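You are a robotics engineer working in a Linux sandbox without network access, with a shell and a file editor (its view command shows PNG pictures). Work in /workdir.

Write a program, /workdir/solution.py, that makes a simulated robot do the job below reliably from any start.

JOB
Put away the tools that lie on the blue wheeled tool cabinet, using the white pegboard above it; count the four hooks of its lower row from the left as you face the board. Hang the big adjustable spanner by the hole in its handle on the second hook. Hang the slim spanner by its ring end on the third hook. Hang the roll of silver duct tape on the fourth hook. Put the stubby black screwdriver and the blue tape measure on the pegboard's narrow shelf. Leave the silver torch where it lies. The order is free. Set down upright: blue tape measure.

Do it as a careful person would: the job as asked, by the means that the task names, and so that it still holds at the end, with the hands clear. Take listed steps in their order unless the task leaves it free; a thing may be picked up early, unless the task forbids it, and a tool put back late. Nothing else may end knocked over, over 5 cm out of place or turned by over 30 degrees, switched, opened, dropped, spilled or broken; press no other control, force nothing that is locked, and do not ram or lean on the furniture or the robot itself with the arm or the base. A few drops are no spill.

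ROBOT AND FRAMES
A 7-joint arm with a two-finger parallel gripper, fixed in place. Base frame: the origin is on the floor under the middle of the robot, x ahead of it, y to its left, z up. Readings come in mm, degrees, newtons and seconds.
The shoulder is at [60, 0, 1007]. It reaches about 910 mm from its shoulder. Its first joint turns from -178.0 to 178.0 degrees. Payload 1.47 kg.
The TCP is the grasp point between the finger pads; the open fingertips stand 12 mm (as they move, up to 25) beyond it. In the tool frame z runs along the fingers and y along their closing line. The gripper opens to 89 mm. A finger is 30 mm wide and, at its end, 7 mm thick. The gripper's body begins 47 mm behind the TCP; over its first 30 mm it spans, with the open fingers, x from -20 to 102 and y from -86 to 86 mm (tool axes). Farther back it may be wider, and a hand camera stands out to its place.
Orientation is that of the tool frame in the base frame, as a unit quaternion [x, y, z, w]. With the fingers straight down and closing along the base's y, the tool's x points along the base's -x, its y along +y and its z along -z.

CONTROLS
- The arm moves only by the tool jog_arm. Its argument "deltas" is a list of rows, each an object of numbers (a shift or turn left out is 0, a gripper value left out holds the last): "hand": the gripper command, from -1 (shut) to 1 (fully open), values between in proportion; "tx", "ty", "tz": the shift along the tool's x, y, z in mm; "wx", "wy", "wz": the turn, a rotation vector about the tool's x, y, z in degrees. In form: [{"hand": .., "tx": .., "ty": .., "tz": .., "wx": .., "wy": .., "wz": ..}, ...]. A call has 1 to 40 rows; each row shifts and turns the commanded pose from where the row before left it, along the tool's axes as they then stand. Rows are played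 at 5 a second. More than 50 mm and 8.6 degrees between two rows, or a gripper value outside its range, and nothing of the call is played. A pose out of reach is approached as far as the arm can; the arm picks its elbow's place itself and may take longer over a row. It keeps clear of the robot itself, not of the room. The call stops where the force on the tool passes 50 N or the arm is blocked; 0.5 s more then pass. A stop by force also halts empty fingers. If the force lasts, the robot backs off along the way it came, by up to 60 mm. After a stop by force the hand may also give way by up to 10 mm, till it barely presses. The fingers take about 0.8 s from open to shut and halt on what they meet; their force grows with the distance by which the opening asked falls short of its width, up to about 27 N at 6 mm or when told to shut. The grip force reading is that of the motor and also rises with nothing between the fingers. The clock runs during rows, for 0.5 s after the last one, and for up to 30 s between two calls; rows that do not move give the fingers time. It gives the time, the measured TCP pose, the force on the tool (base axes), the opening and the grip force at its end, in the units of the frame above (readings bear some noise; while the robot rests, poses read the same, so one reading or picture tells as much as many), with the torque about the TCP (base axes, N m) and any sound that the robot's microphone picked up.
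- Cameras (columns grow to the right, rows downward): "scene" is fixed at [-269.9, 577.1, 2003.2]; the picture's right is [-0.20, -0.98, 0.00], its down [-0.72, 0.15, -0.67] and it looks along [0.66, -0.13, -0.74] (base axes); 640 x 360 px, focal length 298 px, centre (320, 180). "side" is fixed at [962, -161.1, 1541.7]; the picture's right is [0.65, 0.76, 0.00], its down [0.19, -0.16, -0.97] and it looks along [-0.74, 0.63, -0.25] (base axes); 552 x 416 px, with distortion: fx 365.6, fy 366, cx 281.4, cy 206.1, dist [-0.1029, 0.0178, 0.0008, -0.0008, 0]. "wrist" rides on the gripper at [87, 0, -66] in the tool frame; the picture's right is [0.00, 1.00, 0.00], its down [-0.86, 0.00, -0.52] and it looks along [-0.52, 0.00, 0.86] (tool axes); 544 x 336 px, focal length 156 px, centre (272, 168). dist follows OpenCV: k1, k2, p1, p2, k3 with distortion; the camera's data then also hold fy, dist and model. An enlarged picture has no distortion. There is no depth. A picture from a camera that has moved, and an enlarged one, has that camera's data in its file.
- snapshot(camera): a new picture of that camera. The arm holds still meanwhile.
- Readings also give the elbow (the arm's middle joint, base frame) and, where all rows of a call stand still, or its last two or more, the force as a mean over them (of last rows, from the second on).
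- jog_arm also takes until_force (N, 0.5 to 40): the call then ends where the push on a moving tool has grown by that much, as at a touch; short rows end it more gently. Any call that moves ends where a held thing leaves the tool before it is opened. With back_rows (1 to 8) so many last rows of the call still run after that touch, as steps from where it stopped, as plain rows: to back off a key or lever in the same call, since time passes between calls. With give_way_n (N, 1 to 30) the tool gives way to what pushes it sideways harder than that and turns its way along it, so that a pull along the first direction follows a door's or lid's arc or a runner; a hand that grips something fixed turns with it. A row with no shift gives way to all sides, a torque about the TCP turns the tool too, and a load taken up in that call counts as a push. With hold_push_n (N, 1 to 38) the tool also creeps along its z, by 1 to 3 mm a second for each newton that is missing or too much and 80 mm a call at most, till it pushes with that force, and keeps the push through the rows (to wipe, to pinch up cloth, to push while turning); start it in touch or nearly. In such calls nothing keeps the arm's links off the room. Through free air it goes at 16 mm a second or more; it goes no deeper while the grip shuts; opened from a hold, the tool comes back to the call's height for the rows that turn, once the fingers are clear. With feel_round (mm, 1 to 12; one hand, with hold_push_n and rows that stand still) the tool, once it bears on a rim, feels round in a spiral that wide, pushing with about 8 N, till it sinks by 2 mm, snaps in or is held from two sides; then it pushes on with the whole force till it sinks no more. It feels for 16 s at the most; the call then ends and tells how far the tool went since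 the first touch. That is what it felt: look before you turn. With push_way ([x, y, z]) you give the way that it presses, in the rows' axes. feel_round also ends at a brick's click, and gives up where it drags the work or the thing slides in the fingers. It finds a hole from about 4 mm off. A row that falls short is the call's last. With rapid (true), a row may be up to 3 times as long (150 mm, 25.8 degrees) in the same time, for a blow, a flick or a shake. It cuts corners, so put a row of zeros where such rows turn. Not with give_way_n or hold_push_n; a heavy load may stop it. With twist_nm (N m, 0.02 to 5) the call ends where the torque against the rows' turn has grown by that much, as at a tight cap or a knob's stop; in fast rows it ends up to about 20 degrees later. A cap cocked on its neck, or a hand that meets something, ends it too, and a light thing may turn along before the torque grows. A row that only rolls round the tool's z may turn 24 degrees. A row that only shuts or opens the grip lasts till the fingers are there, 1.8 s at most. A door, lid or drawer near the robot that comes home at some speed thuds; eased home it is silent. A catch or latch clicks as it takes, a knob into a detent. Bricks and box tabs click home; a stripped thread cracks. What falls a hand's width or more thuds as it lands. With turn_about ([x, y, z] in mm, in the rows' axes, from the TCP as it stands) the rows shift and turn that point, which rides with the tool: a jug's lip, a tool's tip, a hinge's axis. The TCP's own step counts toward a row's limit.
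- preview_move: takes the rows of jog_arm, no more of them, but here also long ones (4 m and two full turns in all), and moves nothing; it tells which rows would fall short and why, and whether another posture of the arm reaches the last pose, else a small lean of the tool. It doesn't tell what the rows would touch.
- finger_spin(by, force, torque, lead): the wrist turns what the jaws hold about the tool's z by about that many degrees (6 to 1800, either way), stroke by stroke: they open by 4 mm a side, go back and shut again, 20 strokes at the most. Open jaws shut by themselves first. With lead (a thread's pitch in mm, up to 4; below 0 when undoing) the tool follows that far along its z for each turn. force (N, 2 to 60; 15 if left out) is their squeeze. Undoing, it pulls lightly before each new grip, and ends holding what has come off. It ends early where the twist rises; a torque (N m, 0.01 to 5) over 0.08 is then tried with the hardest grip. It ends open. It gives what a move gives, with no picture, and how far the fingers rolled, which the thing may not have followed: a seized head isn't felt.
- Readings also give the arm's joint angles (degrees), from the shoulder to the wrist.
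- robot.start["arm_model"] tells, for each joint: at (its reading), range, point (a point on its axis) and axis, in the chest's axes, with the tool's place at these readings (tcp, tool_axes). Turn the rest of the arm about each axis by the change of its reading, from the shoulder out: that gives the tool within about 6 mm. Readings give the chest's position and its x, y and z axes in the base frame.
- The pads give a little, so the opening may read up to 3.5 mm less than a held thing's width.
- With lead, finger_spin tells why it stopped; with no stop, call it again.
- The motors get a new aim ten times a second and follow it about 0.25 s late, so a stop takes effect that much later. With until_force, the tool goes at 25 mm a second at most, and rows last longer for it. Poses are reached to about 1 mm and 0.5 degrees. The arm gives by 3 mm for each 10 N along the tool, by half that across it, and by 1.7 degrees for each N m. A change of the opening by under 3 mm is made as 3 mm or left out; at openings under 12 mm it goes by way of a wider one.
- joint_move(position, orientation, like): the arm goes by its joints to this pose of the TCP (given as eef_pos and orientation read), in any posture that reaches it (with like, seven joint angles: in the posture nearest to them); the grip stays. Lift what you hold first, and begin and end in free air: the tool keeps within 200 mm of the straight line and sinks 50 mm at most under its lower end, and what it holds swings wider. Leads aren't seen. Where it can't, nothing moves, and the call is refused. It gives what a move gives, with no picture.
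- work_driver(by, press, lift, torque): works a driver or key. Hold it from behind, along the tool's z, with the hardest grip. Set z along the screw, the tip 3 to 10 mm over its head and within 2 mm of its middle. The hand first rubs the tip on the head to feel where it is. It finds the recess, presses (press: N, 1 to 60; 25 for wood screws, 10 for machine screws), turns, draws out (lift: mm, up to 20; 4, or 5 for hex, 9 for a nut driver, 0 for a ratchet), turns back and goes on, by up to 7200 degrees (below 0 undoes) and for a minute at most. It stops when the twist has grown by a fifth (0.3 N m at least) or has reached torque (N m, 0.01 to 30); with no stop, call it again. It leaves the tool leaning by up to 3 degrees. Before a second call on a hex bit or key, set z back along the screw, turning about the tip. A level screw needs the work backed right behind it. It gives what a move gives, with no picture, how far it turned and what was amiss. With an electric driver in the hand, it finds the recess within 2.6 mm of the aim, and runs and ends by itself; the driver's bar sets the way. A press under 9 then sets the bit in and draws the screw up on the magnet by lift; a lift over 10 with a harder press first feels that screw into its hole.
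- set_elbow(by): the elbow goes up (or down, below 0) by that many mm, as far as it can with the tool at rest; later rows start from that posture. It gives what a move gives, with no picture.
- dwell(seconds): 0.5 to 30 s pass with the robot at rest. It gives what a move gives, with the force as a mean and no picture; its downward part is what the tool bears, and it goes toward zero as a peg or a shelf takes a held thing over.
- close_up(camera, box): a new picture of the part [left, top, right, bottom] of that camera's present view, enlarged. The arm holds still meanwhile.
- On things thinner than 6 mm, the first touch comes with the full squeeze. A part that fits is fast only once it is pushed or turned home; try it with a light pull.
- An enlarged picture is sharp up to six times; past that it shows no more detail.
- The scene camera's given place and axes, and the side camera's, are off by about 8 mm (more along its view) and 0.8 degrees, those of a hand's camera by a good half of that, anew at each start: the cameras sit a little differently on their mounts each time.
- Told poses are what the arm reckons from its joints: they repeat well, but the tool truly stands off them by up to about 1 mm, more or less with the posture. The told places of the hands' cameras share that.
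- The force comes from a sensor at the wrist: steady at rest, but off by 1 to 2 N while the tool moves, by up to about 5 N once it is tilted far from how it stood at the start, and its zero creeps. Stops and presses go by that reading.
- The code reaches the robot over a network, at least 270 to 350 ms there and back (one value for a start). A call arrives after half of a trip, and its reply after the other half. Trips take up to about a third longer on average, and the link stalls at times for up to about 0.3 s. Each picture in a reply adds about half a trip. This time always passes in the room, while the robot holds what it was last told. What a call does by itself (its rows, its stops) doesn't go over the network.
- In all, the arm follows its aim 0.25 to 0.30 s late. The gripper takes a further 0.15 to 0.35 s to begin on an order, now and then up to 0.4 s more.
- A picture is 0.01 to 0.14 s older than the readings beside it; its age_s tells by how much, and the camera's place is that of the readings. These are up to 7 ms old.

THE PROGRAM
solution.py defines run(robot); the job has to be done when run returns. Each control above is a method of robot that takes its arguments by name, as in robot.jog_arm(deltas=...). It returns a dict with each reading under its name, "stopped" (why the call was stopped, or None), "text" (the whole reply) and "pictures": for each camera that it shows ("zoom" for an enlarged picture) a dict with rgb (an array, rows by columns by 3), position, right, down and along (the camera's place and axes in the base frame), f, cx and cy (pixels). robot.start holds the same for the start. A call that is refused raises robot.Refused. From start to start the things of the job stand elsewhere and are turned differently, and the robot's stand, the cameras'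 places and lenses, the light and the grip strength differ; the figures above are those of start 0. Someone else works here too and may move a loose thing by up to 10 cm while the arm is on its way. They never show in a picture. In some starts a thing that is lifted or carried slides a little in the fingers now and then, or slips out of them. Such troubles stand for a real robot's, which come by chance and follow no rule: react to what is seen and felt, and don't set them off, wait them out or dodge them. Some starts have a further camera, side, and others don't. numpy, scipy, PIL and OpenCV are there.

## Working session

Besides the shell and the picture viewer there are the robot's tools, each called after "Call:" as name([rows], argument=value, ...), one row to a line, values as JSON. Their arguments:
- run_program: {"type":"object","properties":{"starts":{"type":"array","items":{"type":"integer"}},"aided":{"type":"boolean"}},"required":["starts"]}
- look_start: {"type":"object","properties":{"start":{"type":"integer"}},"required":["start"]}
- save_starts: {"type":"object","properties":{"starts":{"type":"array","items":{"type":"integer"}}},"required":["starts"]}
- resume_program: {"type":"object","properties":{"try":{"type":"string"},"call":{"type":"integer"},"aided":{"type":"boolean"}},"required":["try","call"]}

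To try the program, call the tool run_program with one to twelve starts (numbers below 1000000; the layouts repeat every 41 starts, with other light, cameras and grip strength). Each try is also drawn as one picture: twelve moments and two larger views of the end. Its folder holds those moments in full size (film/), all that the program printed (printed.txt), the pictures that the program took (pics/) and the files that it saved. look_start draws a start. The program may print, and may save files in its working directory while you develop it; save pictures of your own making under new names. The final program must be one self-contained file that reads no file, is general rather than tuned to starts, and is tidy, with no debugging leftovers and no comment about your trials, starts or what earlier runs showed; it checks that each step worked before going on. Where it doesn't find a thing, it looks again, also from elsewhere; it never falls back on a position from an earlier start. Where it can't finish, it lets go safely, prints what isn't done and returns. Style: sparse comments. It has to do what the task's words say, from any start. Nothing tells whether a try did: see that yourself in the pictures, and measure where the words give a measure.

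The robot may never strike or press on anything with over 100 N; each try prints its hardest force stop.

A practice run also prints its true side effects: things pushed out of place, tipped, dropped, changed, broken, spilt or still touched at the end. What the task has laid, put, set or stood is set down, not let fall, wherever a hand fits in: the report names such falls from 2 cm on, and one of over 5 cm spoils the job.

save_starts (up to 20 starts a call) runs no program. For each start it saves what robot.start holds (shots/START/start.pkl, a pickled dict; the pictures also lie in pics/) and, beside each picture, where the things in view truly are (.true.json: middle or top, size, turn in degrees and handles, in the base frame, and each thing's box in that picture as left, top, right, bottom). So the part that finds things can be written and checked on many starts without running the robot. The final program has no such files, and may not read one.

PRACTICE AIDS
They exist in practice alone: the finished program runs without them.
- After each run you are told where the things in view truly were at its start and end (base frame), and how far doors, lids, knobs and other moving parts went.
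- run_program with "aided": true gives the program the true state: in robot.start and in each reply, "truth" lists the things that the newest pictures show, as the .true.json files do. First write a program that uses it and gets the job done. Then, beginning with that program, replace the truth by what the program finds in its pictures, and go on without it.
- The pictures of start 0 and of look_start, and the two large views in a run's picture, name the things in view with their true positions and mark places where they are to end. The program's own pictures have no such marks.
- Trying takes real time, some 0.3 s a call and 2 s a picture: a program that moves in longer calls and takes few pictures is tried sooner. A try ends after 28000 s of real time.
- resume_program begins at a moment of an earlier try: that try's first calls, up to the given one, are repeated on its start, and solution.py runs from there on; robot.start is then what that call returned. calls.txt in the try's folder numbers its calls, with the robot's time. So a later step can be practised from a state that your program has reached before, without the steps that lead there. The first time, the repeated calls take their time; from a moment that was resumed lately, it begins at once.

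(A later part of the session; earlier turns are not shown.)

Call:
run_program(starts=[17,18,21,24,26,28,29,30,31,32,33,34], aided=true)

```text
start 17: the program ran to its end; ended at 448 s after 176 calls; force stops 0; side effects: none; picture: runs/021_start17/film.png
truly, at the start (base frame, mm): stubby screwdriver middle [523.0, 461.0, 976.0], turned -10.0 degrees; pegboard shelf top [479.0, 620.0, 1228.0], turned -45.0 degrees; tape measure middle [229.0, 725.0, 993.0], turned 124.0 degrees; adjustable spanner middle [340.0, 438.0, 968.0], turned -135.0 degrees; bottom second pegboard hook top [397.0, 700.0, 1423.0], turned -45.0 degrees; spanner middle [241.0, 508.0, 964.0], turned -135.0 degrees; bottom third pegboard hook top [559.0, 538.0, 1423.0], turned -45.0 degrees; duct tape middle [139.0, 598.0, 984.0], turned 77.0 degrees; bottom right pegboard hook top [734.0, 354.0, 1423.0], turned -45.0 degrees
truly, at the end (base frame, mm): stubby screwdriver middle [481.0, 626.0, 1244.0], turned 81.0 degrees; pegboard shelf top [479.0, 620.0, 1228.0], turned -45.0 degrees; tape measure middle [626.0, 478.0, 1261.0], turned 45.0 degrees; adjustable spanner middle [369.0, 675.0, 1330.0], turned -134.0 degrees; bottom second pegboard hook top [397.0, 700.0, 1423.0], turned -45.0 degrees; spanner middle [554.0, 533.0, 1341.0], turned -125.0 degrees; bottom third pegboard hook top [559.0, 538.0, 1423.0], turned -45.0 degrees; duct tape middle [736.0, 358.0, 1387.0], turned -42.0 degrees; bottom right pegboard hook top [734.0, 354.0, 1423.0], turned -45.0 degrees; wire brush middle [630.0, 502.0, 1497.0], turned 45.0 degrees; masking tape middle [505.0, 628.0, 1589.0], turned 124.0 degrees; torch middle [602.0, 416.0, 982.0], turned 45.0 degrees
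truly, parts that move: top tool cabinet drawer slides from 0 (shut) to 375 (open) mm: 0 at the start, 0 to 0 on the way, 0 at the end; second tool cabinet drawer slides from 0 (shut) to 375 (open) mm: 0 at the start, 0 to 0 on the way, 0 at the end; third tool cabinet drawer slides from 0 (shut) to 375 (open) mm: 0 at the start, 0 to 0 on the way, 0 at the end; fourth tool cabinet drawer slides from 0 (shut) to 375 (open) mm: 0 at the start, 0 to 0 on the way, 0 at the end
tape measure: it slipped out of the fingers
All five tools are put away.

start 18: the program ran to its end; ended at 825 s after 352 calls; force stops 0; side effects: none; picture: runs/021_start18/film.png
truly, at the start (base frame, mm): stubby screwdriver middle [373.0, -375.0, 976.0], turned 85.0 degrees; pegboard shelf top [691.0, -337.0, 1228.0], turned -135.0 degrees; tape measure middle [608.0, -216.0, 993.0], turned -133.0 degrees; adjustable spanner middle [499.0, -245.0, 968.0], turned 135.0 degrees; bottom second pegboard hook top [771.0, -256.0, 1423.0], turned -135.0 degrees; spanner middle [544.0, -106.0, 964.0], turned 105.0 degrees; bottom third pegboard hook top [609.0, -417.0, 1423.0], turned -135.0 degrees; duct tape middle [844.0, -177.0, 984.0], turned 154.0 degrees; bottom right pegboard hook top [425.0, -592.0, 1423.0], turned -135.0 degrees; top tool cabinet drawer middle [509.0, -155.0, 872.0], slid to 0.0 (shut 0.0, open 375.0)
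truly, at the end (base frame, mm): stubby screwdriver middle [691.0, -336.0, 1244.0], turned -165.0 degrees; pegboard shelf top [691.0, -337.0, 1228.0], turned -135.0 degrees; tape measure middle [838.0, -194.0, 1261.0], turned 175.0 degrees; adjustable spanner middle [746.0, -229.0, 1330.0], turned 135.0 degrees; bottom second pegboard hook top [771.0, -256.0, 1423.0], turned -135.0 degrees; spanner middle [605.0, -414.0, 1341.0], turned 152.0 degrees; bottom third pegboard hook top [609.0, -417.0, 1423.0], turned -135.0 degrees; duct tape middle [844.0, -177.0, 984.0], turned 154.0 degrees; bottom right pegboard hook top [425.0, -592.0, 1423.0], turned -135.0 degrees; wire brush middle [573.0, -489.0, 1497.0], turned -45.0 degrees; masking tape middle [699.0, -364.0, 1589.0], turned 34.0 degrees; torch middle [478.0, -506.0, 982.0], turned -45.0 degrees
truly, parts that move: top tool cabinet drawer slides from 0 (shut) to 375 (open) mm: 0 at the start, 0 to 0 on the way, 0 at the end; second tool cabinet drawer slides from 0 (shut) to 375 (open) mm: 0 at the start, 0 to 0 on the way, 0 at the end; third tool cabinet drawer slides from 0 (shut) to 375 (open) mm: 0 at the start, 0 to 0 on the way, 0 at the end
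adjustable spanner: it is not between the fingers
duct tape: it is not where it was seen
duct tape: it is not where it was seen
duct tape: it is not between the fingers
duct tape: it is not where it was seen
duct tape: it is not where it was seen
duct tape: it is not where it was seen
duct tape: it is not where it was seen
duct tape: it is not where it was seen
duct tape: it is not where it was seen
duct tape: it is not between the fingers
duct tape: it is not where it was seen
duct tape: it is not where it was seen
Not done: duct tape

start 21: the program ran to its end; ended at 825 s after 332 calls; force stops 0; side effects: tape measure tipped; picture: runs/021_start21/film.png
truly, at the start (base frame, mm): stubby screwdriver middle [261.0, -327.0, 976.0], turned 166.0 degrees; pegboard shelf top [691.0, -337.0, 1228.0], turned -135.0 degrees; tape measure middle [780.0, -205.0, 993.0], turned 157.0 degrees; adjustable spanner middle [489.0, -206.0, 968.0], turned -81.0 degrees; bottom second pegboard hook top [771.0, -256.0, 1423.0], turned -135.0 degrees; spanner middle [580.0, -98.0, 964.0], turned 135.0 degrees; bottom third pegboard hook top [609.0, -417.0, 1423.0], turned -135.0 degrees; duct tape middle [679.0, 59.0, 984.0], turned 142.0 degrees; bottom right pegboard hook top [425.0, -592.0, 1423.0], turned -135.0 degrees; top tool cabinet drawer middle [509.0, -155.0, 872.0], slid to 0.0 (shut 0.0, open 375.0)
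truly, at the end (base frame, mm): stubby screwdriver middle [690.0, -336.0, 1244.0], turned -168.0 degrees; pegboard shelf top [691.0, -337.0, 1228.0], turned -135.0 degrees; tape measure middle [839.0, -48.0, 983.0], turned 168.0 degrees; adjustable spanner middle [744.0, -231.0, 1330.0], turned 139.0 degrees; bottom second pegboard hook top [771.0, -256.0, 1423.0], turned -135.0 degrees; spanner middle [604.0, -414.0, 1341.0], turned 155.0 degrees; bottom third pegboard hook top [609.0, -417.0, 1423.0], turned -135.0 degrees; duct tape middle [424.0, -591.0, 1387.0], turned 56.0 degrees; bottom right pegboard hook top [425.0, -592.0, 1423.0], turned -135.0 degrees; wire brush middle [573.0, -489.0, 1497.0], turned -45.0 degrees; masking tape middle [699.0, -364.0, 1589.0], turned 34.0 degrees; torch middle [489.0, -459.0, 982.0], turned -45.0 degrees
truly, parts that move: top tool cabinet drawer slides from 0 (shut) to 375 (open) mm: 0 at the start, 0 to 0 on the way, 0 at the end; second tool cabinet drawer slides from 0 (shut) to 375 (open) mm: 0 at the start, 0 to 0 on the way, 0 at the end; third tool cabinet drawer slides from 0 (shut) to 375 (open) mm: 0 at the start, 0 to 0 on the way, 0 at the end; fourth tool cabinet drawer slides from 0 (shut) to 375 (open) mm: 0 at the start, 0 to 0 on the way, 0 at the end
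screwdriver: the arm does not get there
screwdriver: the arm does not get there
screwdriver: the arm does not get there
screwdriver: the arm does not get there
screwdriver: the arm does not get there
tape measure: it comes to rest too high
tape measure: it comes to rest too high
tape measure: it comes to rest too high
tape measure: it needs a new grip
tape measure: it slipped out of the fingers
adjustable spanner: it is not between the fingers
adjustable spanner: the hook's tip missed the hole
adjustable spanner: it slipped out of the fingers
Not done: tape measure

start 24: the program ran to its end; ended at 1127 s after 462 calls; force stops 0; side effects: none; picture: runs/021_start24/film.png
truly, at the start (base frame, mm): stubby screwdriver middle [409.0, 267.0, 976.0], turned 141.0 degrees; pegboard shelf top [479.0, 620.0, 1228.0], turned -45.0 degrees; tape measure middle [506.0, 610.0, 993.0], turned -137.0 degrees; adjustable spanner middle [351.0, 427.0, 968.0], turned -135.0 degrees; bottom second pegboard hook top [397.0, 700.0, 1423.0], turned -45.0 degrees; spanner middle [270.0, 512.0, 964.0], turned -99.0 degrees; bottom third pegboard hook top [559.0, 538.0, 1423.0], turned -45.0 degrees; duct tape middle [338.0, 742.0, 984.0], turned 18.0 degrees; bottom right pegboard hook top [734.0, 354.0, 1423.0], turned -45.0 degrees
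truly, at the end (base frame, mm): stubby screwdriver middle [479.0, 626.0, 1238.0], turned 85.0 degrees; pegboard shelf top [479.0, 620.0, 1228.0], turned -45.0 degrees; tape measure middle [336.0, 766.0, 1261.0], turned -96.0 degrees; adjustable spanner middle [372.0, 676.0, 1330.0], turned -135.0 degrees; bottom second pegboard hook top [397.0, 700.0, 1423.0], turned -45.0 degrees; spanner middle [553.0, 531.0, 1341.0], turned -116.0 degrees; bottom third pegboard hook top [559.0, 538.0, 1423.0], turned -45.0 degrees; duct tape middle [333.0, 731.0, 984.0], turned 20.0 degrees; bottom right pegboard hook top [734.0, 354.0, 1423.0], turned -45.0 degrees; wire brush middle [630.0, 502.0, 1497.0], turned 45.0 degrees; masking tape middle [505.0, 628.0, 1589.0], turned 124.0 degrees; torch middle [612.0, 406.0, 982.0], turned 45.0 degrees
truly, parts that move: top tool cabinet drawer slides from 0 (shut) to 375 (open) mm: 0 at the start, 0 to 0 on the way, 0 at the end; second tool cabinet drawer slides from 0 (shut) to 375 (open) mm: 0 at the start, 0 to 0 on the way, 0 at the end; third tool cabinet drawer slides from 0 (shut) to 375 (open) mm: 0 at the start, 0 to 0 on the way, 0 at the end; fourth tool cabinet drawer slides from 0 (shut) to 375 (open) mm: 0 at the start, 0 to 0 on the way, 0 at the end
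screwdriver: the arm falls short
screwdriver: the arm falls short
screwdriver: the arm falls short
screwdriver: it needs a new grip
screwdriver: it slipped out of the fingers
adjustable spanner: it is not between the fingers
adjustable spanner: the hook's tip missed the hole
adjustable spanner: the hook's tip missed the hole
slim spanner: it slipped out of the fingers
duct tape: the hand met something on its way down
duct tape: it is not between the fingers
duct tape: it is not between the fingers
duct tape: it is not between the fingers
duct tape: it is not between the fingers
duct tape: it is not between the fingers
duct tape: it is not between the fingers
duct tape: it is not between the fingers
duct tape: it is not between the fingers
duct tape: it is not between the fingers
duct tape: it is not between the fingers
duct tape: it is not between the fingers
Not done: duct tape

start 26: the program ran to its end; ended at 606 s after 254 calls; force stops 0; side effects: none; picture: runs/021_start26/film.png
truly, at the start (base frame, mm): stubby screwdriver middle [617.0, 3.0, 976.0], turned -18.0 degrees; pegboard shelf top [827.0, 150.0, 1228.0], turned -90.0 degrees; tape measure middle [538.0, 350.0, 993.0], turned 40.0 degrees; adjustable spanner middle [600.0, 125.0, 968.0], turned 180.0 degrees; bottom second pegboard hook top [826.0, 264.0, 1423.0], turned -90.0 degrees; spanner middle [612.0, 238.0, 964.0], turned 28.0 degrees; bottom third pegboard hook top [826.0, 36.0, 1423.0], turned -90.0 degrees; duct tape middle [689.0, 418.0, 984.0], turned 14.0 degrees; bottom right pegboard hook top [819.0, -218.0, 1423.0], turned -90.0 degrees; top tool cabinet drawer middle [569.0, 150.0, 872.0], slid to 0.0 (shut 0.0, open 375.0)
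truly, at the end (base frame, mm): stubby screwdriver middle [830.0, 155.0, 1244.0], turned 34.0 degrees; pegboard shelf top [827.0, 150.0, 1228.0], turned -90.0 degrees; tape measure middle [827.0, -55.0, 1261.0], turned 180.0 degrees; adjustable spanner middle [787.0, 267.0, 1329.0], turned 179.0 degrees; bottom second pegboard hook top [826.0, 264.0, 1423.0], turned -90.0 degrees; spanner middle [818.0, 35.0, 1341.0], turned -170.0 degrees; bottom third pegboard hook top [826.0, 36.0, 1423.0], turned -90.0 degrees; duct tape middle [819.0, -220.0, 1387.0], turned -89.0 degrees; bottom right pegboard hook top [819.0, -218.0, 1423.0], turned -90.0 degrees; wire brush middle [851.0, -40.0, 1497.0], turned 0.0 degrees; masking tape middle [852.0, 137.0, 1589.0], turned 79.0 degrees; torch middle [770.0, -75.0, 982.0], turned 0.0 degrees
truly, parts that move: top tool cabinet drawer slides from 0 (shut) to 375 (open) mm: 0 at the start, 0 to 0 on the way, 0 at the end; second tool cabinet drawer slides from 0 (shut) to 375 (open) mm: 0 at the start, 0 to 0 on the way, 0 at the end; third tool cabinet drawer slides from 0 (shut) to 375 (open) mm: 0 at the start, 0 to 0 on the way, 0 at the end; fourth tool cabinet drawer slides from 0 (shut) to 375 (open) mm: 0 at the start, 0 to 0 on the way, 0 at the end
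screwdriver: it slipped out of the fingers
tape measure: it met something on the way to its place
adjustable spanner: it is not between the fingers
slim spanner: it slipped out of the fingers
All five tools are put away.

start 28: the program ran to its end; ended at 365 s after 157 calls; force stops 0; side effects: none; picture: runs/021_start28/film.png
truly, at the start (base frame, mm): stubby screwdriver middle [315.0, 373.0, 976.0], turned -13.0 degrees; pegboard shelf top [408.0, 691.0, 1228.0], turned -45.0 degrees; tape measure middle [375.0, 656.0, 993.0], turned -154.0 degrees; adjustable spanner middle [267.0, 511.0, 968.0], turned -135.0 degrees; bottom second pegboard hook top [326.0, 771.0, 1423.0], turned -45.0 degrees; spanner middle [190.0, 609.0, 964.0], turned -171.0 degrees; bottom third pegboard hook top [488.0, 609.0, 1423.0], turned -45.0 degrees; duct tape middle [64.0, 690.0, 984.0], turned 126.0 degrees; bottom right pegboard hook top [663.0, 425.0, 1423.0], turned -45.0 degrees
truly, at the end (base frame, mm): stubby screwdriver middle [408.0, 691.0, 1244.0], turned -99.0 degrees; pegboard shelf top [408.0, 691.0, 1228.0], turned -45.0 degrees; tape measure middle [553.0, 546.0, 1261.0], turned -136.0 degrees; adjustable spanner middle [300.0, 745.0, 1330.0], turned -137.0 degrees; bottom second pegboard hook top [326.0, 771.0, 1423.0], turned -45.0 degrees; spanner middle [485.0, 605.0, 1341.0], turned -119.0 degrees; bottom third pegboard hook top [488.0, 609.0, 1423.0], turned -45.0 degrees; duct tape middle [663.0, 424.0, 1387.0], turned 125.0 degrees; bottom right pegboard hook top [663.0, 425.0, 1423.0], turned -45.0 degrees; wire brush middle [560.0, 573.0, 1497.0], turned 45.0 degrees; masking tape middle [434.0, 699.0, 1589.0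], turned 124.0 degrees; torch middle [528.0, 490.0, 982.0], turned 45.0 degrees
truly, parts that move: top tool cabinet drawer slides from 0 (shut) to 375 (open) mm: 0 at the start, 0 to 0 on the way, 0 at the end; second tool cabinet drawer slides from 0 (shut) to 375 (open) mm: 0 at the start, 0 to 0 on the way, 0 at the end; third tool cabinet drawer slides from 0 (shut) to 375 (open) mm: 0 at the start, 0 to 0 on the way, 0 at the end; fourth tool cabinet drawer slides from 0 (shut) to 375 (open) mm: 0 at the start, 0 to 0 on the way, 0 at the end
All five tools are put away.

start 29: the program ran to its end; ended at 520 s after 226 calls; force stops 0; side effects: none; picture: runs/021_start29/film.png
truly, at the start (base frame, mm): stubby screwdriver middle [647.0, -71.0, 976.0], turned 131.0 degrees; pegboard shelf top [827.0, 150.0, 1228.0], turned -90.0 degrees; tape measure middle [747.0, 203.0, 993.0], turned -70.0 degrees; adjustable spanner middle [626.0, 80.0, 968.0], turned 180.0 degrees; bottom second pegboard hook top [826.0, 264.0, 1423.0], turned -90.0 degrees; spanner middle [606.0, 200.0, 964.0], turned 180.0 degrees; bottom third pegboard hook top [826.0, 36.0, 1423.0], turned -90.0 degrees; duct tape middle [580.0, 323.0, 984.0], turned 78.0 degrees; bottom right pegboard hook top [819.0, -218.0, 1423.0], turned -90.0 degrees; top tool cabinet drawer middle [569.0, 150.0, 872.0], slid to 0.0 (shut 0.0, open 375.0)
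truly, at the end (base frame, mm): stubby screwdriver middle [827.0, 149.0, 1244.0], turned -144.0 degrees; pegboard shelf top [827.0, 150.0, 1228.0], turned -90.0 degrees; tape measure middle [828.0, -55.0, 1261.0], turned -80.0 degrees; adjustable spanner middle [788.0, 266.0, 1329.0], turned 180.0 degrees; bottom second pegboard hook top [826.0, 264.0, 1423.0], turned -90.0 degrees; spanner middle [817.0, 34.0, 1341.0], turned -155.0 degrees; bottom third pegboard hook top [826.0, 36.0, 1423.0], turned -90.0 degrees; duct tape middle [820.0, -218.0, 1388.0], turned 86.0 degrees; bottom right pegboard hook top [819.0, -218.0, 1423.0], turned -90.0 degrees; wire brush middle [851.0, -40.0, 1497.0], turned 0.0 degrees; masking tape middle [852.0, 137.0, 1589.0], turned 79.0 degrees; torch middle [796.0, -120.0, 982.0], turned 0.0 degrees
truly, parts that move: top tool cabinet drawer slides from 0 (shut) to 375 (open) mm: 0 at the start, 0 to 0 on the way, 0 at the end; second tool cabinet drawer slides from 0 (shut) to 375 (open) mm: 0 at the start, 0 to 0 on the way, 0 at the end; third tool cabinet drawer slides from 0 (shut) to 375 (open) mm: 0 at the start, 0 to 0 on the way, 0 at the end; fourth tool cabinet drawer slides from 0 (shut) to 375 (open) mm: 0 at the start, 0 to 0 on the way, 0 at the end
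tape measure: it comes to rest too high
adjustable spanner: it slipped out of the fingers
adjustable spanner: the hook's tip missed the hole
adjustable spanner: the hook's tip missed the hole
adjustable spanner: the hook's tip missed the hole
adjustable spanner: it needs a new grip
All five tools are put away.

start 30: the program ran to its end; ended at 366 s after 156 calls; force stops 0; side effects: none; picture: runs/021_start30/film.png
truly, at the start (base frame, mm): stubby screwdriver middle [451.0, 187.0, 976.0], turned -3.0 degrees; pegboard shelf top [549.0, 549.0, 1228.0], turned -45.0 degrees; tape measure middle [542.0, 549.0, 993.0], turned -164.0 degrees; adjustable spanner middle [389.0, 342.0, 968.0], turned 40.0 degrees; bottom second pegboard hook top [468.0, 629.0, 1423.0], turned -45.0 degrees; spanner middle [315.0, 435.0, 964.0], turned -135.0 degrees; bottom third pegboard hook top [629.0, 468.0, 1423.0], turned -45.0 degrees; duct tape middle [170.0, 474.0, 984.0], turned -23.0 degrees; bottom right pegboard hook top [804.0, 283.0, 1423.0], turned -45.0 degrees
truly, at the end (base frame, mm): stubby screwdriver middle [545.0, 558.0, 1244.0], turned 84.0 degrees; pegboard shelf top [549.0, 549.0, 1228.0], turned -45.0 degrees; tape measure middle [404.0, 695.0, 1261.0], turned -135.0 degrees; adjustable spanner middle [440.0, 605.0, 1330.0], turned -137.0 degrees; bottom second pegboard hook top [468.0, 629.0, 1423.0], turned -45.0 degrees; spanner middle [624.0, 462.0, 1341.0], turned -133.0 degrees; bottom third pegboard hook top [629.0, 468.0, 1423.0], turned -45.0 degrees; duct tape middle [809.0, 287.0, 1387.0], turned 149.0 degrees; bottom right pegboard hook top [804.0, 283.0, 1423.0], turned -45.0 degrees; wire brush middle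 [701.0, 432.0, 1497.0], turned 45.0 degrees; torch middle [675.0, 343.0, 982.0], turned 45.0 degrees; masking tape middle [576.0, 558.0, 1589.0], turned 124.0 degrees
truly, parts that move: top tool cabinet drawer slides from 0 (shut) to 375 (open) mm: 0 at the start, 0 to 0 on the way, 0 at the end; second tool cabinet drawer slides from 0 (shut) to 375 (open) mm: 0 at the start, 0 to 0 on the way, 0 at the end; third tool cabinet drawer slides from 0 (shut) to 375 (open) mm: 0 at the start, 0 to 0 on the way, 0 at the end; fourth tool cabinet drawer slides from 0 (shut) to 375 (open) mm: 0 at the start, 0 to 0 on the way, 0 at the end
All five tools are put away.

start 31: the program ran to its end; ended at 405 s after 172 calls; force stops 0; side effects: none; picture: runs/021_start31/film.png
truly, at the start (base frame, mm): stubby screwdriver middle [344.0, -400.0, 976.0], turned -101.0 degrees; pegboard shelf top [691.0, -337.0, 1228.0], turned -135.0 degrees; tape measure middle [659.0, -289.0, 993.0], turned -156.0 degrees; adjustable spanner middle [500.0, -245.0, 968.0], turned 135.0 degrees; bottom second pegboard hook top [771.0, -256.0, 1423.0], turned -135.0 degrees; spanner middle [571.0, -146.0, 964.0], turned 135.0 degrees; bottom third pegboard hook top [609.0, -417.0, 1423.0], turned -135.0 degrees; duct tape middle [795.0, -103.0, 984.0], turned -83.0 degrees; bottom right pegboard hook top [425.0, -592.0, 1423.0], turned -135.0 degrees; top tool cabinet drawer middle [509.0, -155.0, 872.0], slid to 0.0 (shut 0.0, open 375.0)
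truly, at the end (base frame, mm): stubby screwdriver middle [697.0, -337.0, 1244.0], turned -6.0 degrees; pegboard shelf top [691.0, -337.0, 1228.0], turned -135.0 degrees; tape measure middle [835.0, -192.0, 1261.0], turned 175.0 degrees; adjustable spanner middle [746.0, -229.0, 1330.0], turned 135.0 degrees; bottom second pegboard hook top [771.0, -256.0, 1423.0], turned -135.0 degrees; spanner middle [603.0, -412.0, 1341.0], turned 148.0 degrees; bottom third pegboard hook top [609.0, -417.0, 1423.0], turned -135.0 degrees; duct tape middle [426.0, -592.0, 1387.0], turned -136.0 degrees; bottom right pegboard hook top [425.0, -592.0, 1423.0], turned -135.0 degrees; wire brush middle [573.0, -489.0, 1497.0], turned -45.0 degrees; masking tape middle [699.0, -364.0, 1589.0], turned 34.0 degrees; torch middle [479.0, -507.0, 982.0], turned -45.0 degrees
truly, parts that move: top tool cabinet drawer slides from 0 (shut) to 375 (open) mm: 0 at the start, 0 to 0 on the way, 0 at the end; second tool cabinet drawer slides from 0 (shut) to 375 (open) mm: 0 at the start, 0 to 0 on the way, 0 at the end; third tool cabinet drawer slides from 0 (shut) to 375 (open) mm: 0 at the start, 0 to 0 on the way, 0 at the end; fourth tool cabinet drawer slides from 0 (shut) to 375 (open) mm: 0 at the start, 0 to 0 on the way, 0 at the end
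duct tape: the hand met something on its way down
All five tools are put away.

start 32: the program ran to its end; ended at 372 s after 159 calls; force stops 0; side effects: none; picture: runs/021_start32/film.png
truly, at the start (base frame, mm): stubby screwdriver middle [527.0, -367.0, 976.0], turned 70.0 degrees; pegboard shelf top [691.0, -337.0, 1228.0], turned -135.0 degrees; tape measure middle [774.0, -65.0, 993.0], turned 11.0 degrees; adjustable spanner middle [506.0, -202.0, 968.0], turned 135.0 degrees; bottom second pegboard hook top [771.0, -256.0, 1423.0], turned -135.0 degrees; spanner middle [549.0, -94.0, 964.0], turned -34.0 degrees; bottom third pegboard hook top [609.0, -417.0, 1423.0], turned -135.0 degrees; duct tape middle [670.0, 69.0, 984.0], turned 37.0 degrees; bottom right pegboard hook top [425.0, -592.0, 1423.0], turned -135.0 degrees; top tool cabinet drawer middle [509.0, -155.0, 872.0], slid to 0.0 (shut 0.0, open 375.0)
truly, at the end (base frame, mm): stubby screwdriver middle [689.0, -337.0, 1244.0], turned -167.0 degrees; pegboard shelf top [691.0, -337.0, 1228.0], turned -135.0 degrees; tape measure middle [837.0, -195.0, 1261.0], turned -5.0 degrees; adjustable spanner middle [744.0, -229.0, 1329.0], turned 133.0 degrees; bottom second pegboard hook top [771.0, -256.0, 1423.0], turned -135.0 degrees; spanner middle [604.0, -415.0, 1341.0], turned 157.0 degrees; bottom third pegboard hook top [609.0, -417.0, 1423.0], turned -135.0 degrees; duct tape middle [426.0, -594.0, 1388.0], turned -103.0 degrees; bottom right pegboard hook top [425.0, -592.0, 1423.0], turned -135.0 degrees; wire brush middle [573.0, -489.0, 1497.0], turned -45.0 degrees; masking tape middle [699.0, -364.0, 1589.0], turned 34.0 degrees; torch middle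 [484.0, -463.0, 982.0], turned -45.0 degrees
truly, parts that move: top tool cabinet drawer slides from 0 (shut) to 375 (open) mm: 0 at the start, 0 to 0 on the way, 0 at the end; second tool cabinet drawer slides from 0 (shut) to 375 (open) mm: 0 at the start, 0 to 0 on the way, 0 at the end; third tool cabinet drawer slides from 0 (shut) to 375 (open) mm: 0 at the start, 0 to 0 on the way, 0 at the end; fourth tool cabinet drawer slides from 0 (shut) to 375 (open) mm: 0 at the start, 0 to 0 on the way, 0 at the end
All five tools are put away.

start 33: the program ran to its end; ended at 442 s after 193 calls; force stops 0; side effects: none; picture: runs/021_start33/film.png
truly, at the start (base frame, mm): stubby screwdriver middle [538.0, 220.0, 976.0], turned 161.0 degrees; pegboard shelf top [479.0, 549.0, 1228.0], turned -45.0 degrees; tape measure middle [442.0, 571.0, 993.0], turned 61.0 degrees; adjustable spanner middle [383.0, 354.0, 968.0], turned -135.0 degrees; bottom second pegboard hook top [397.0, 629.0, 1423.0], turned -45.0 degrees; spanner middle [245.0, 380.0, 964.0], turned 83.0 degrees; bottom third pegboard hook top [559.0, 468.0, 1423.0], turned -45.0 degrees; duct tape middle [118.0, 532.0, 984.0], turned -135.0 degrees; bottom right pegboard hook top [734.0, 283.0, 1423.0], turned -45.0 degrees
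truly, at the end (base frame, mm): stubby screwdriver middle [599.0, 209.0, 972.0], turned -34.0 degrees; pegboard shelf top [479.0, 549.0, 1228.0], turned -45.0 degrees; tape measure middle [506.0, 526.0, 1261.0], turned 46.0 degrees; adjustable spanner middle [370.0, 604.0, 1330.0], turned -134.0 degrees; bottom second pegboard hook top [397.0, 629.0, 1423.0], turned -45.0 degrees; spanner middle [555.0, 462.0, 1341.0], turned -109.0 degrees; bottom third pegboard hook top [559.0, 468.0, 1423.0], turned -45.0 degrees; duct tape middle [735.0, 284.0, 1387.0], turned 136.0 degrees; bottom right pegboard hook top [734.0, 283.0, 1423.0], turned -45.0 degrees; wire brush middle [630.0, 432.0, 1497.0], turned 45.0 degrees; masking tape middle [505.0, 558.0, 1589.0], turned 124.0 degrees; torch middle [644.0, 333.0, 982.0], turned 45.0 degrees
truly, parts that move: top tool cabinet drawer slides from 0 (shut) to 375 (open) mm: 0 at the start, 0 to 0 on the way, 0 at the end; second tool cabinet drawer slides from 0 (shut) to 375 (open) mm: 0 at the start, 0 to 0 on the way, 0 at the end; third tool cabinet drawer slides from 0 (shut) to 375 (open) mm: 0 at the start, 0 to 0 on the way, 0 at the end; fourth tool cabinet drawer slides from 0 (shut) to 375 (open) mm: 0 at the start, 0 to 0 on the way, 0 at the end
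screwdriver: it slipped out of the fingers
screwdriver: it is not where it was seen
All five tools are put away.

start 34: the program ran to its end; ended at 693 s after 295 calls; force stops 0; side effects: tape measure tipped; tape measure was let fall 3 cm into its place; picture: runs/021_start34/film.png
truly, at the start (base frame, mm): stubby screwdriver middle [303.0, -450.0, 976.0], turned -18.0 degrees; pegboard shelf top [549.0, -479.0, 1228.0], turned -135.0 degrees; tape measure middle [614.0, -451.0, 993.0], turned 75.0 degrees; adjustable spanner middle [365.0, -342.0, 968.0], turned 135.0 degrees; bottom second pegboard hook top [629.0, -397.0, 1423.0], turned -135.0 degrees; spanner middle [400.0, -223.0, 964.0], turned -56.0 degrees; bottom third pegboard hook top [468.0, -559.0, 1423.0], turned -135.0 degrees; duct tape middle [678.0, -233.0, 984.0], turned 23.0 degrees; bottom right pegboard hook top [283.0, -734.0, 1423.0], turned -135.0 degrees
truly, at the end (base frame, mm): stubby screwdriver middle [581.0, -457.0, 1244.0], turned -7.0 degrees; pegboard shelf top [549.0, -479.0, 1228.0], turned -135.0 degrees; tape measure middle [713.0, -331.0, 1244.0], turned 45.0 degrees; adjustable spanner middle [609.0, -378.0, 1332.0], turned 135.0 degrees; bottom second pegboard hook top [629.0, -397.0, 1423.0], turned -135.0 degrees; spanner middle [463.0, -556.0, 1341.0], turned 162.0 degrees; bottom third pegboard hook top [468.0, -559.0, 1423.0], turned -135.0 degrees; duct tape middle [284.0, -735.0, 1387.0], turned -132.0 degrees; bottom right pegboard hook top [283.0, -734.0, 1423.0], turned -135.0 degrees; wire brush middle [432.0, -630.0, 1497.0], turned -45.0 degrees; masking tape middle [558.0, -505.0, 1589.0], turned 34.0 degrees; torch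 middle [344.0, -604.0, 982.0], turned -45.0 degrees
truly, parts that move: top tool cabinet drawer slides from 0 (shut) to 375 (open) mm: 0 at the start, 0 to 0 on the way, 0 at the end; second tool cabinet drawer slides from 0 (shut) to 375 (open) mm: 0 at the start, 0 to 0 on the way, 0 at the end; third tool cabinet drawer slides from 0 (shut) to 375 (open) mm: 0 at the start, 0 to 0 on the way, 0 at the end; fourth tool cabinet drawer slides from 0 (shut) to 375 (open) mm: 0 at the start, 0 to 0 on the way, 0 at the end
screwdriver: it slipped out of the fingers
tape measure: it comes to rest too high
tape measure: it comes to rest too high
tape measure: it slipped out of the fingers
adjustable spanner: the hook's tip missed the hole
adjustable spanner: the hook's tip missed the hole
slim spanner: the hand met something on its way down
Not done: tape measure
```

```bash
cd /workdir/dev; cat spy.py fits.py; grep -E "^(#|!!)" ../runs/021_start18/spy.txt | grep -E "duct|!!" | cut -c1-200 | head -70
```

```text
import sys,re
n=0;lo,hi=(int(sys.argv[2]),int(sys.argv[3])) if len(sys.argv)>3 else (0,1e9);short=len(sys.argv)==3
for l in open(sys.argv[1]+'/spy.txt'):
    if l[0].isdigit(): n=int(l.split()[0])
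    if not lo<=n<=hi or 'close_up' in l or 'snapshot' in l: continue
    if short and l[0].isdigit() and l.rstrip().endswith('None []'): continue
    l=re.sub(r"'sum': \{(.*?)\}",lambda m:re.sub(r"'\w+': ","",m.group(1)),l.rstrip())
    l=l.replace("'","").replace(' None []','').replace('jog_arm ','').replace(', ',' ').replace('until_force: ','uf').replace('rows: ','r').replace('-0.0','0').replace('.0 ',' ').replace('.0]',']')
    l=re.sub(r'stopped in row (\d+): the force on the tool changed.*',r'STOP \1',l);l=re.sub(r'\[-?\d+( -?\d+){6}\] ','',l) if short else l
    print(l[:260])
exec(open('/workdir/dev/lib.py').read())
L=load_log(sys.argv[1]);ims=[]
for a in sys.argv[3:]:
    if a[0]=='v':
        v=L['V'][int(a[1:])];im=v.rgb.astype(np.uint8).copy();lab=f"{a} {v.where[0][:5]} {v.where[1][:30]}"
    else:
        f=L['fits'][int(a)];v=L['V'][f['views'][0]]
        im=overlay(v,f['edges'],f['start'],1,False,color=(0,160,255));im=overlay(v,f['edges'],f['pose'],1,False,im=im)
        lab=f"{a} v{v.id} {f['where'][0][:5]} {f['where'][1][:26]} {f['score']:.2f}"
        if f['where'][0] in TRUE and true_centre(v,f['where'][0]) is not None:
            c=true_centre(v,f['where'][0]);off=np.r_[-np.array(TRUE[f['where'][0]][1]),0]
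            print(a,f['where'][0],'true centre in fit frame',at(inv(f['pose']),c)-off,'in start frame',at(inv(f['start']),c)-off,'tilt',v.th[TRUE[f['where'][0]][0]]['tilt'])
    cv2.putText(im,lab,(3,14),0,0.5,(0,200,0),1);ims.append(im)
montage(ims,int(sys.argv[2]))
# search duct tape 0.65 [-222.2, -54.4, 984.0] -171 [0.0, 0.0, 1.0]
# fit 24 duct tape on_mat<sight<confirm_neighbours view 18 score 0.52 sight 0.99 [-0.6, 0.3, 0.0, 0.0, 0.0, 8.3]
!! adjustable spanner: it is not between the fingers
# fit 41 duct tape on_mat<survey<recover view 27 score 0.69 sight 0.99 [0.4, -0.4, 0.0, 0.0, 0.0, -3.0]
# move duct tape 401 turning grip z [-0.17, -0.62, -0.77] w 22 48 goal [-1.0, -279.0, 984.0] 10s
# fit 60 duct tape on_mat<sight<confirm view 42 score 0.41 sight 0.99 [-0.4, -1.1, 0.0, 0.0, 0.0, 1.1]
!! duct tape: it is not where it was seen
# fit 61 duct tape survey<recover view 43 score 0.82 sight 0.68 [-0.0, -0.2, 0.0, 0.0, 0.0, -0.0]
# fit 62 duct tape on_mat<survey<recover view 44 score 0.70 sight 0.99 [0.1, 0.2, 0.0, 0.0, 0.0, 2.6]
# move duct tape 400 turning grip z [-0.17, -0.62, -0.77] w 22 48 goal [-1.0, -279.0, 984.0] 18s
# fit 64 duct tape on_mat<sight<confirm view 49 score 0.41 sight 0.99 [-0.6, -1.0, 0.0, 0.0, 0.0, -0.1]
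!! duct tape: it is not where it was seen
# fit 65 duct tape survey<recover view 50 score 0.82 sight 0.67 [-0.3, 0.3, 0.0, 0.0, 0.0, 0.0]
# fit 66 duct tape on_mat<survey<recover view 51 score 0.70 sight 0.99 [0.1, -0.4, 0.0, 0.0, 0.0, -0.7]
# move duct tape 400 turning grip z [-0.17, -0.62, -0.77] w 22 48 goal [-1.0, -279.0, 984.0] 8s
# fit 68 duct tape on_mat<sight<confirm view 56 score 0.43 sight 0.99 [-0.7, -0.7, 0.0, -0.0, -0.0, -110.3]
# fit 69 duct tape refit<pick<put_away view 58 score 0.01 sight 0.72 [0.1, 0.0, 0.0, 0.0, 0.0, -0.0]
# fit 70 duct tape refit<pick<put_away view 58 score 0.02 sight 0.69 [4.7, -0.9, 0.0, 0.0, 0.0, 0.1]
!! duct tape: it is not between the fingers
# fit 71 duct tape survey<recover view 59 score 0.82 sight 0.68 [0.3, -0.3, 0.0, 0.0, 0.0, -0.0]
# fit 72 duct tape on_mat<survey<recover view 60 score 0.70 sight 0.99 [0.4, 1.3, 0.0, 0.0, 0.0, -9.4]
# move duct tape 413 turning grip z [-0.17, -0.62, -0.77] w 22 48 goal [-1.0, -279.0, 984.0] 13s
# fit 74 duct tape on_mat<sight<confirm view 65 score 0.40 sight 0.99 [-0.2, -1.5, 0.0, 0.0, 0.0, 2.6]
!! duct tape: it is not where it was seen
# fit 75 duct tape survey<recover view 66 score 0.82 sight 0.68 [-0.4, 0.3, 0.0, 0.0, 0.0, 0.0]
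# fit 76 duct tape on_mat<survey<recover view 67 score 0.70 sight 0.99 [0.5, -0.4, 0.0, 0.0, 0.0, 9.3]
# move duct tape 400 turning grip z [-0.17, -0.62, -0.77] w 22 48 goal [-1.0, -279.0, 984.0] 16s
# fit 78 duct tape on_mat<sight<confirm view 72 score 0.41 sight 0.99 [-0.7, -1.0, 0.0, 0.0, 0.0, -1.4]
!! duct tape: it is not where it was seen
# fit 79 duct tape survey<recover view 73 score 0.81 sight 0.68 [0.2, 0.1, 0.0, 0.0, 0.0, -0.0]
# fit 80 duct tape on_mat<survey<recover view 74 score 0.70 sight 0.99 [-0.1, -0.1, 0.0, 0.0, 0.0, 0.2]
# move duct tape 400 turning grip z [-0.17, -0.62, -0.77] w 22 48 goal [-1.0, -279.0, 984.0] 11s
# fit 82 duct tape on_mat<sight<confirm view 79 score 0.42 sight 0.99 [-0.7, -0.3, 0.0, 0.0, 0.0, -1.0]
!! duct tape: it is not where it was seen
# fit 83 duct tape survey<recover view 80 score 0.82 sight 0.68 [-0.1, -0.1, 0.0, 0.0, 0.0, 0.0]
# fit 84 duct tape on_mat<survey<recover view 81 score 0.69 sight 0.99 [-0.1, 0.2, 0.0, 0.0, 0.0, -9.6]
# move duct tape 414 turning grip z [-0.17, -0.62, -0.77] w 22 48 goal [-1.0, -279.0, 984.0] 7s
# fit 86 duct tape on_mat<sight<confirm view 86 score 0.40 sight 0.99 [-0.7, -1.2, 0.0, 0.0, 0.0, 36.6]
!! duct tape: it is not where it was seen
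# fit 87 duct tape survey<recover view 87 score 0.80 sight 0.92 [-0.0, 0.0, 0.0, 0.0, 0.0, 0.0]
# fit 88 duct tape on_mat<survey<recover view 88 score 0.68 sight 0.99 [0.2, -0.2, 0.0, 0.0, 0.0, 9.7]
# move duct tape 400 turning grip z [-0.17, -0.62, -0.77] w 22 48 goal [-1.0, -279.0, 984.0] 9s
# fit 90 duct tape on_mat<sight<confirm view 93 score 0.41 sight 0.99 [-0.6, -0.8, 0.0, 0.0, 0.0, -0.3]
!! duct tape: it is not where it was seen
# fit 91 duct tape survey<recover view 94 score 0.81 sight 0.92 [0.3, -0.1, 0.0, 0.0, 0.0, 0.0]
# fit 92 duct tape on_mat<survey<recover view 95 score 0.69 sight 0.99 [-0.4, 0.2, 0.0, 0.0, 0.0, -9.2]
# move duct tape 410 turning grip z [-0.17, -0.62, -0.77] w 22 48 goal [-1.0, -279.0, 984.0] 15s
# fit 94 duct tape on_mat<sight<confirm view 100 score 0.42 sight 0.99 [-0.2, -0.5, 0.0, 0.0, 0.0, 2.6]
!! duct tape: it is not where it was seen
# fit 95 duct tape survey<recover view 101 score 0.82 sight 0.92 [-0.2, -0.2, 0.0, 0.0, 0.0, 0.0]
# fit 96 duct tape on_mat<survey<recover view 102 score 0.68 sight 0.99 [0.3, 0.5, 0.0, 0.0, 0.0, -0.9]
# move duct tape 414 turning grip z [-0.17, -0.62, -0.77] w 22 48 goal [-1.0, -279.0, 984.0] 11s
# fit 98 duct tape on_mat<sight<confirm view 107 score 0.44 sight 0.99 [-0.7, -1.3, 0.0, 0.0, 0.0, -42.3]
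# fit 99 duct tape refit<pick<put_away view 108 score 0.01 sight 0.69 [0.1, 0.0, 0.0, 0.0, 0.0, -0.0]
# fit 100 duct tape refit<pick<put_away view 108 score 0.03 sight 0.67 [8.4, -1.2, 0.0, 0.0, 0.0, -1.8]
!! duct tape: it is not between the fingers
# fit 101 duct tape survey<recover view 109 score 0.81 sight 0.92 [0.0, 0.2, 0.0, 0.0, 0.0, 0.0]
# fit 102 duct tape on_mat<survey<recover view 110 score 0.68 sight 0.99 [0.6, 0.9, 0.0, 0.0, 0.0, 1.5]
# move duct tape 408 turning grip z [-0.17, -0.62, -0.77] w 22 48 goal [-1.0, -279.0, 984.0] 10s
# fit 104 duct tape on_mat<sight<confirm view 115 score 0.42 sight 0.99 [-0.6, -0.9, 0.0, 0.0, 0.0, 2.0]
!! duct tape: it is not where it was seen
# fit 105 duct tape survey<recover view 116 score 0.81 sight 0.92 [0.1, -0.1, 0.0, 0.0, 0.0, -0.0]
# fit 106 duct tape on_mat<survey<recover view 117 score 0.69 sight 0.99 [-0.1, 0.1, 0.0, 0.0, 0.0, -0.6]
# move duct tape 410 turning grip z [-0.17, -0.62, -0.77] w 22 48 goal [-1.0, -279.0, 984.0] 9s
# fit 108 duct tape on_mat<sight<confirm view 122 score 0.41 sight 0.99 [-0.5, -1.0, 0.0, 0.0, 0.0, 24.8]
!! duct tape: it is not where it was seen
# fit 109 duct tape survey<recover view 123 score 0.81 sight 0.92 [-0.1, 0.1, 0.0, 0.0, 0.0, 0.0]
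# fit 110 duct tape on_mat<survey<recover view 124 score 0.69 sight 0.99 [-0.1, 0.2, 0.0, 0.0, 0.0, -0.4]
# fit 117 duct tape on_mat<survey view 135 score 0.68 sight 0.99 [0.6, -0.0, 0.0, 0.0, 0.0, 19.3]
# fit 124 duct tape on_mat<survey view 145 score 0.69 sight 0.99 [-0.5, 0.2, 0.0, 0.0, 0.0, -9.5]
```

```bash
cd /workdir/dev; python3 fits.py 021_start18 3 60 v42 69 v58 v57 62; grep -E "^(#|!!)" ../runs/021_start24/spy.txt | grep -E "duct|!!" | cut -c1-200 | sed -n '10,40p'
```

```text
60 duct tape true centre in fit frame [-1.17  2.08  0.  ] in start frame [-1.65  1.    0.  ] tilt 0
69 duct tape true centre in fit frame [-1.15  1.98  0.  ] in start frame [-1.09  1.99  0.  ] tilt 0
62 duct tape true centre in fit frame [-1.67  0.9   0.  ] in start frame [-1.65  1.    0.  ] tilt 0
# fit 71 duct tape on_mat<survey<recover view 42 score 0.69 sight 0.99 [-0.3, -1.2, 0.0, 0.0, 0.0, 0.4]
!! adjustable spanner: the hook's tip missed the hole
!! adjustable spanner: the hook's tip missed the hole
!! slim spanner: it slipped out of the fingers
# fit 92 duct tape on_mat<survey<recover view 58 score 0.70 sight 0.99 [-0.0, 0.5, 0.0, 0.0, 0.0, 26.3]
# move duct tape 418 turning grip z [-0.32, -0.56, -0.77] w 22 48 goal [61.0, -234.0, 984.0] 20s
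# fit 99 duct tape on_mat<sight<confirm view 63 score 0.43 sight 0.99 [2.3, 6.9, 0.0, 0.0, 0.0, 12.0]
!! duct tape: the hand met something on its way down
# fit 101 duct tape survey<recover view 65 score 0.75 sight 0.91 [-0.3, -0.2, 0.0, 0.0, 0.0, -0.0]
# fit 103 duct tape on_mat<survey<recover view 66 score 0.71 sight 0.99 [-2.3, -4.8, 0.0, 0.0, 0.0, 18.2]
# move duct tape 378 turning grip z [0.17, -0.62, -0.77] w 22 48 goal [60.0, -234.0, 984.0] 12s
# fit 105 duct tape on_mat<sight<confirm view 71 score 0.48 sight 0.99 [-0.1, 5.6, 0.0, 0.0, 0.0, -9.9]
# fit 106 duct tape refit<pick<put_away view 72 score -0.03 sight 0.68 [0.0, 0.0, 0.0, 0.0, 0.0, 0.0]
# fit 107 duct tape refit<pick<put_away view 72 score -0.01 sight 0.73 [5.8, 3.9, 0.0, 0.0, 0.0, 0.2]
!! duct tape: it is not between the fingers
# fit 108 duct tape survey<recover view 73 score 0.74 sight 0.91 [0.3, -0.0, 0.0, 0.0, 0.0, 0.0]
# fit 110 duct tape on_mat<survey<recover view 74 score 0.71 sight 0.99 [0.1, -5.3, 0.0, 0.0, 0.0, 0.2]
# move duct tape 381 turning grip z [0.17, -0.62, -0.77] w 22 48 goal [61.0, -234.0, 984.0] 11s
# fit 112 duct tape on_mat<sight<confirm view 79 score 0.47 sight 0.99 [-0.2, 5.2, 0.0, 0.0, 0.0, 2.2]
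# fit 113 duct tape refit<pick<put_away view 81 score -0.03 sight 0.73 [0.0, 0.0, 0.0, 0.0, 0.0, -0.0]
# fit 114 duct tape refit<pick<put_away view 81 score -0.02 sight 0.76 [4.7, 4.3, 0.0, 0.0, 0.0, -0.6]
!! duct tape: it is not between the fingers
# fit 115 duct tape survey<recover view 82 score 0.75 sight 0.92 [-0.4, -0.1, 0.0, 0.0, 0.0, -0.0]
# fit 117 duct tape on_mat<survey<recover view 83 score 0.71 sight 0.99 [0.5, -5.1, 0.0, 0.0, 0.0, -0.8]
# move duct tape 383 turning grip z [0.17, -0.62, -0.77] w 22 48 goal [60.0, -234.0, 984.0] 16s
# fit 119 duct tape on_mat<sight<confirm view 88 score 0.48 sight 0.99 [-0.2, 4.7, 0.0, 0.0, 0.0, -8.6]
# fit 120 duct tape refit<pick<put_away view 89 score -0.03 sight 0.74 [-0.0, 0.0, 0.0, 0.0, 0.0, 0.0]
# fit 121 duct tape refit<pick<put_away view 89 score -0.00 sight 0.73 [2.6, 9.1, 0.0, 0.0, 0.0, -0.3]
!! duct tape: it is not between the fingers
# fit 122 duct tape survey<recover view 90 score 0.75 sight 0.92 [-0.1, -0.2, 0.0, 0.0, 0.0, -0.0]
# fit 124 duct tape on_mat<survey<recover view 91 score 0.70 sight 0.99 [0.4, -4.6, 0.0, 0.0, 0.0, 22.1]
```

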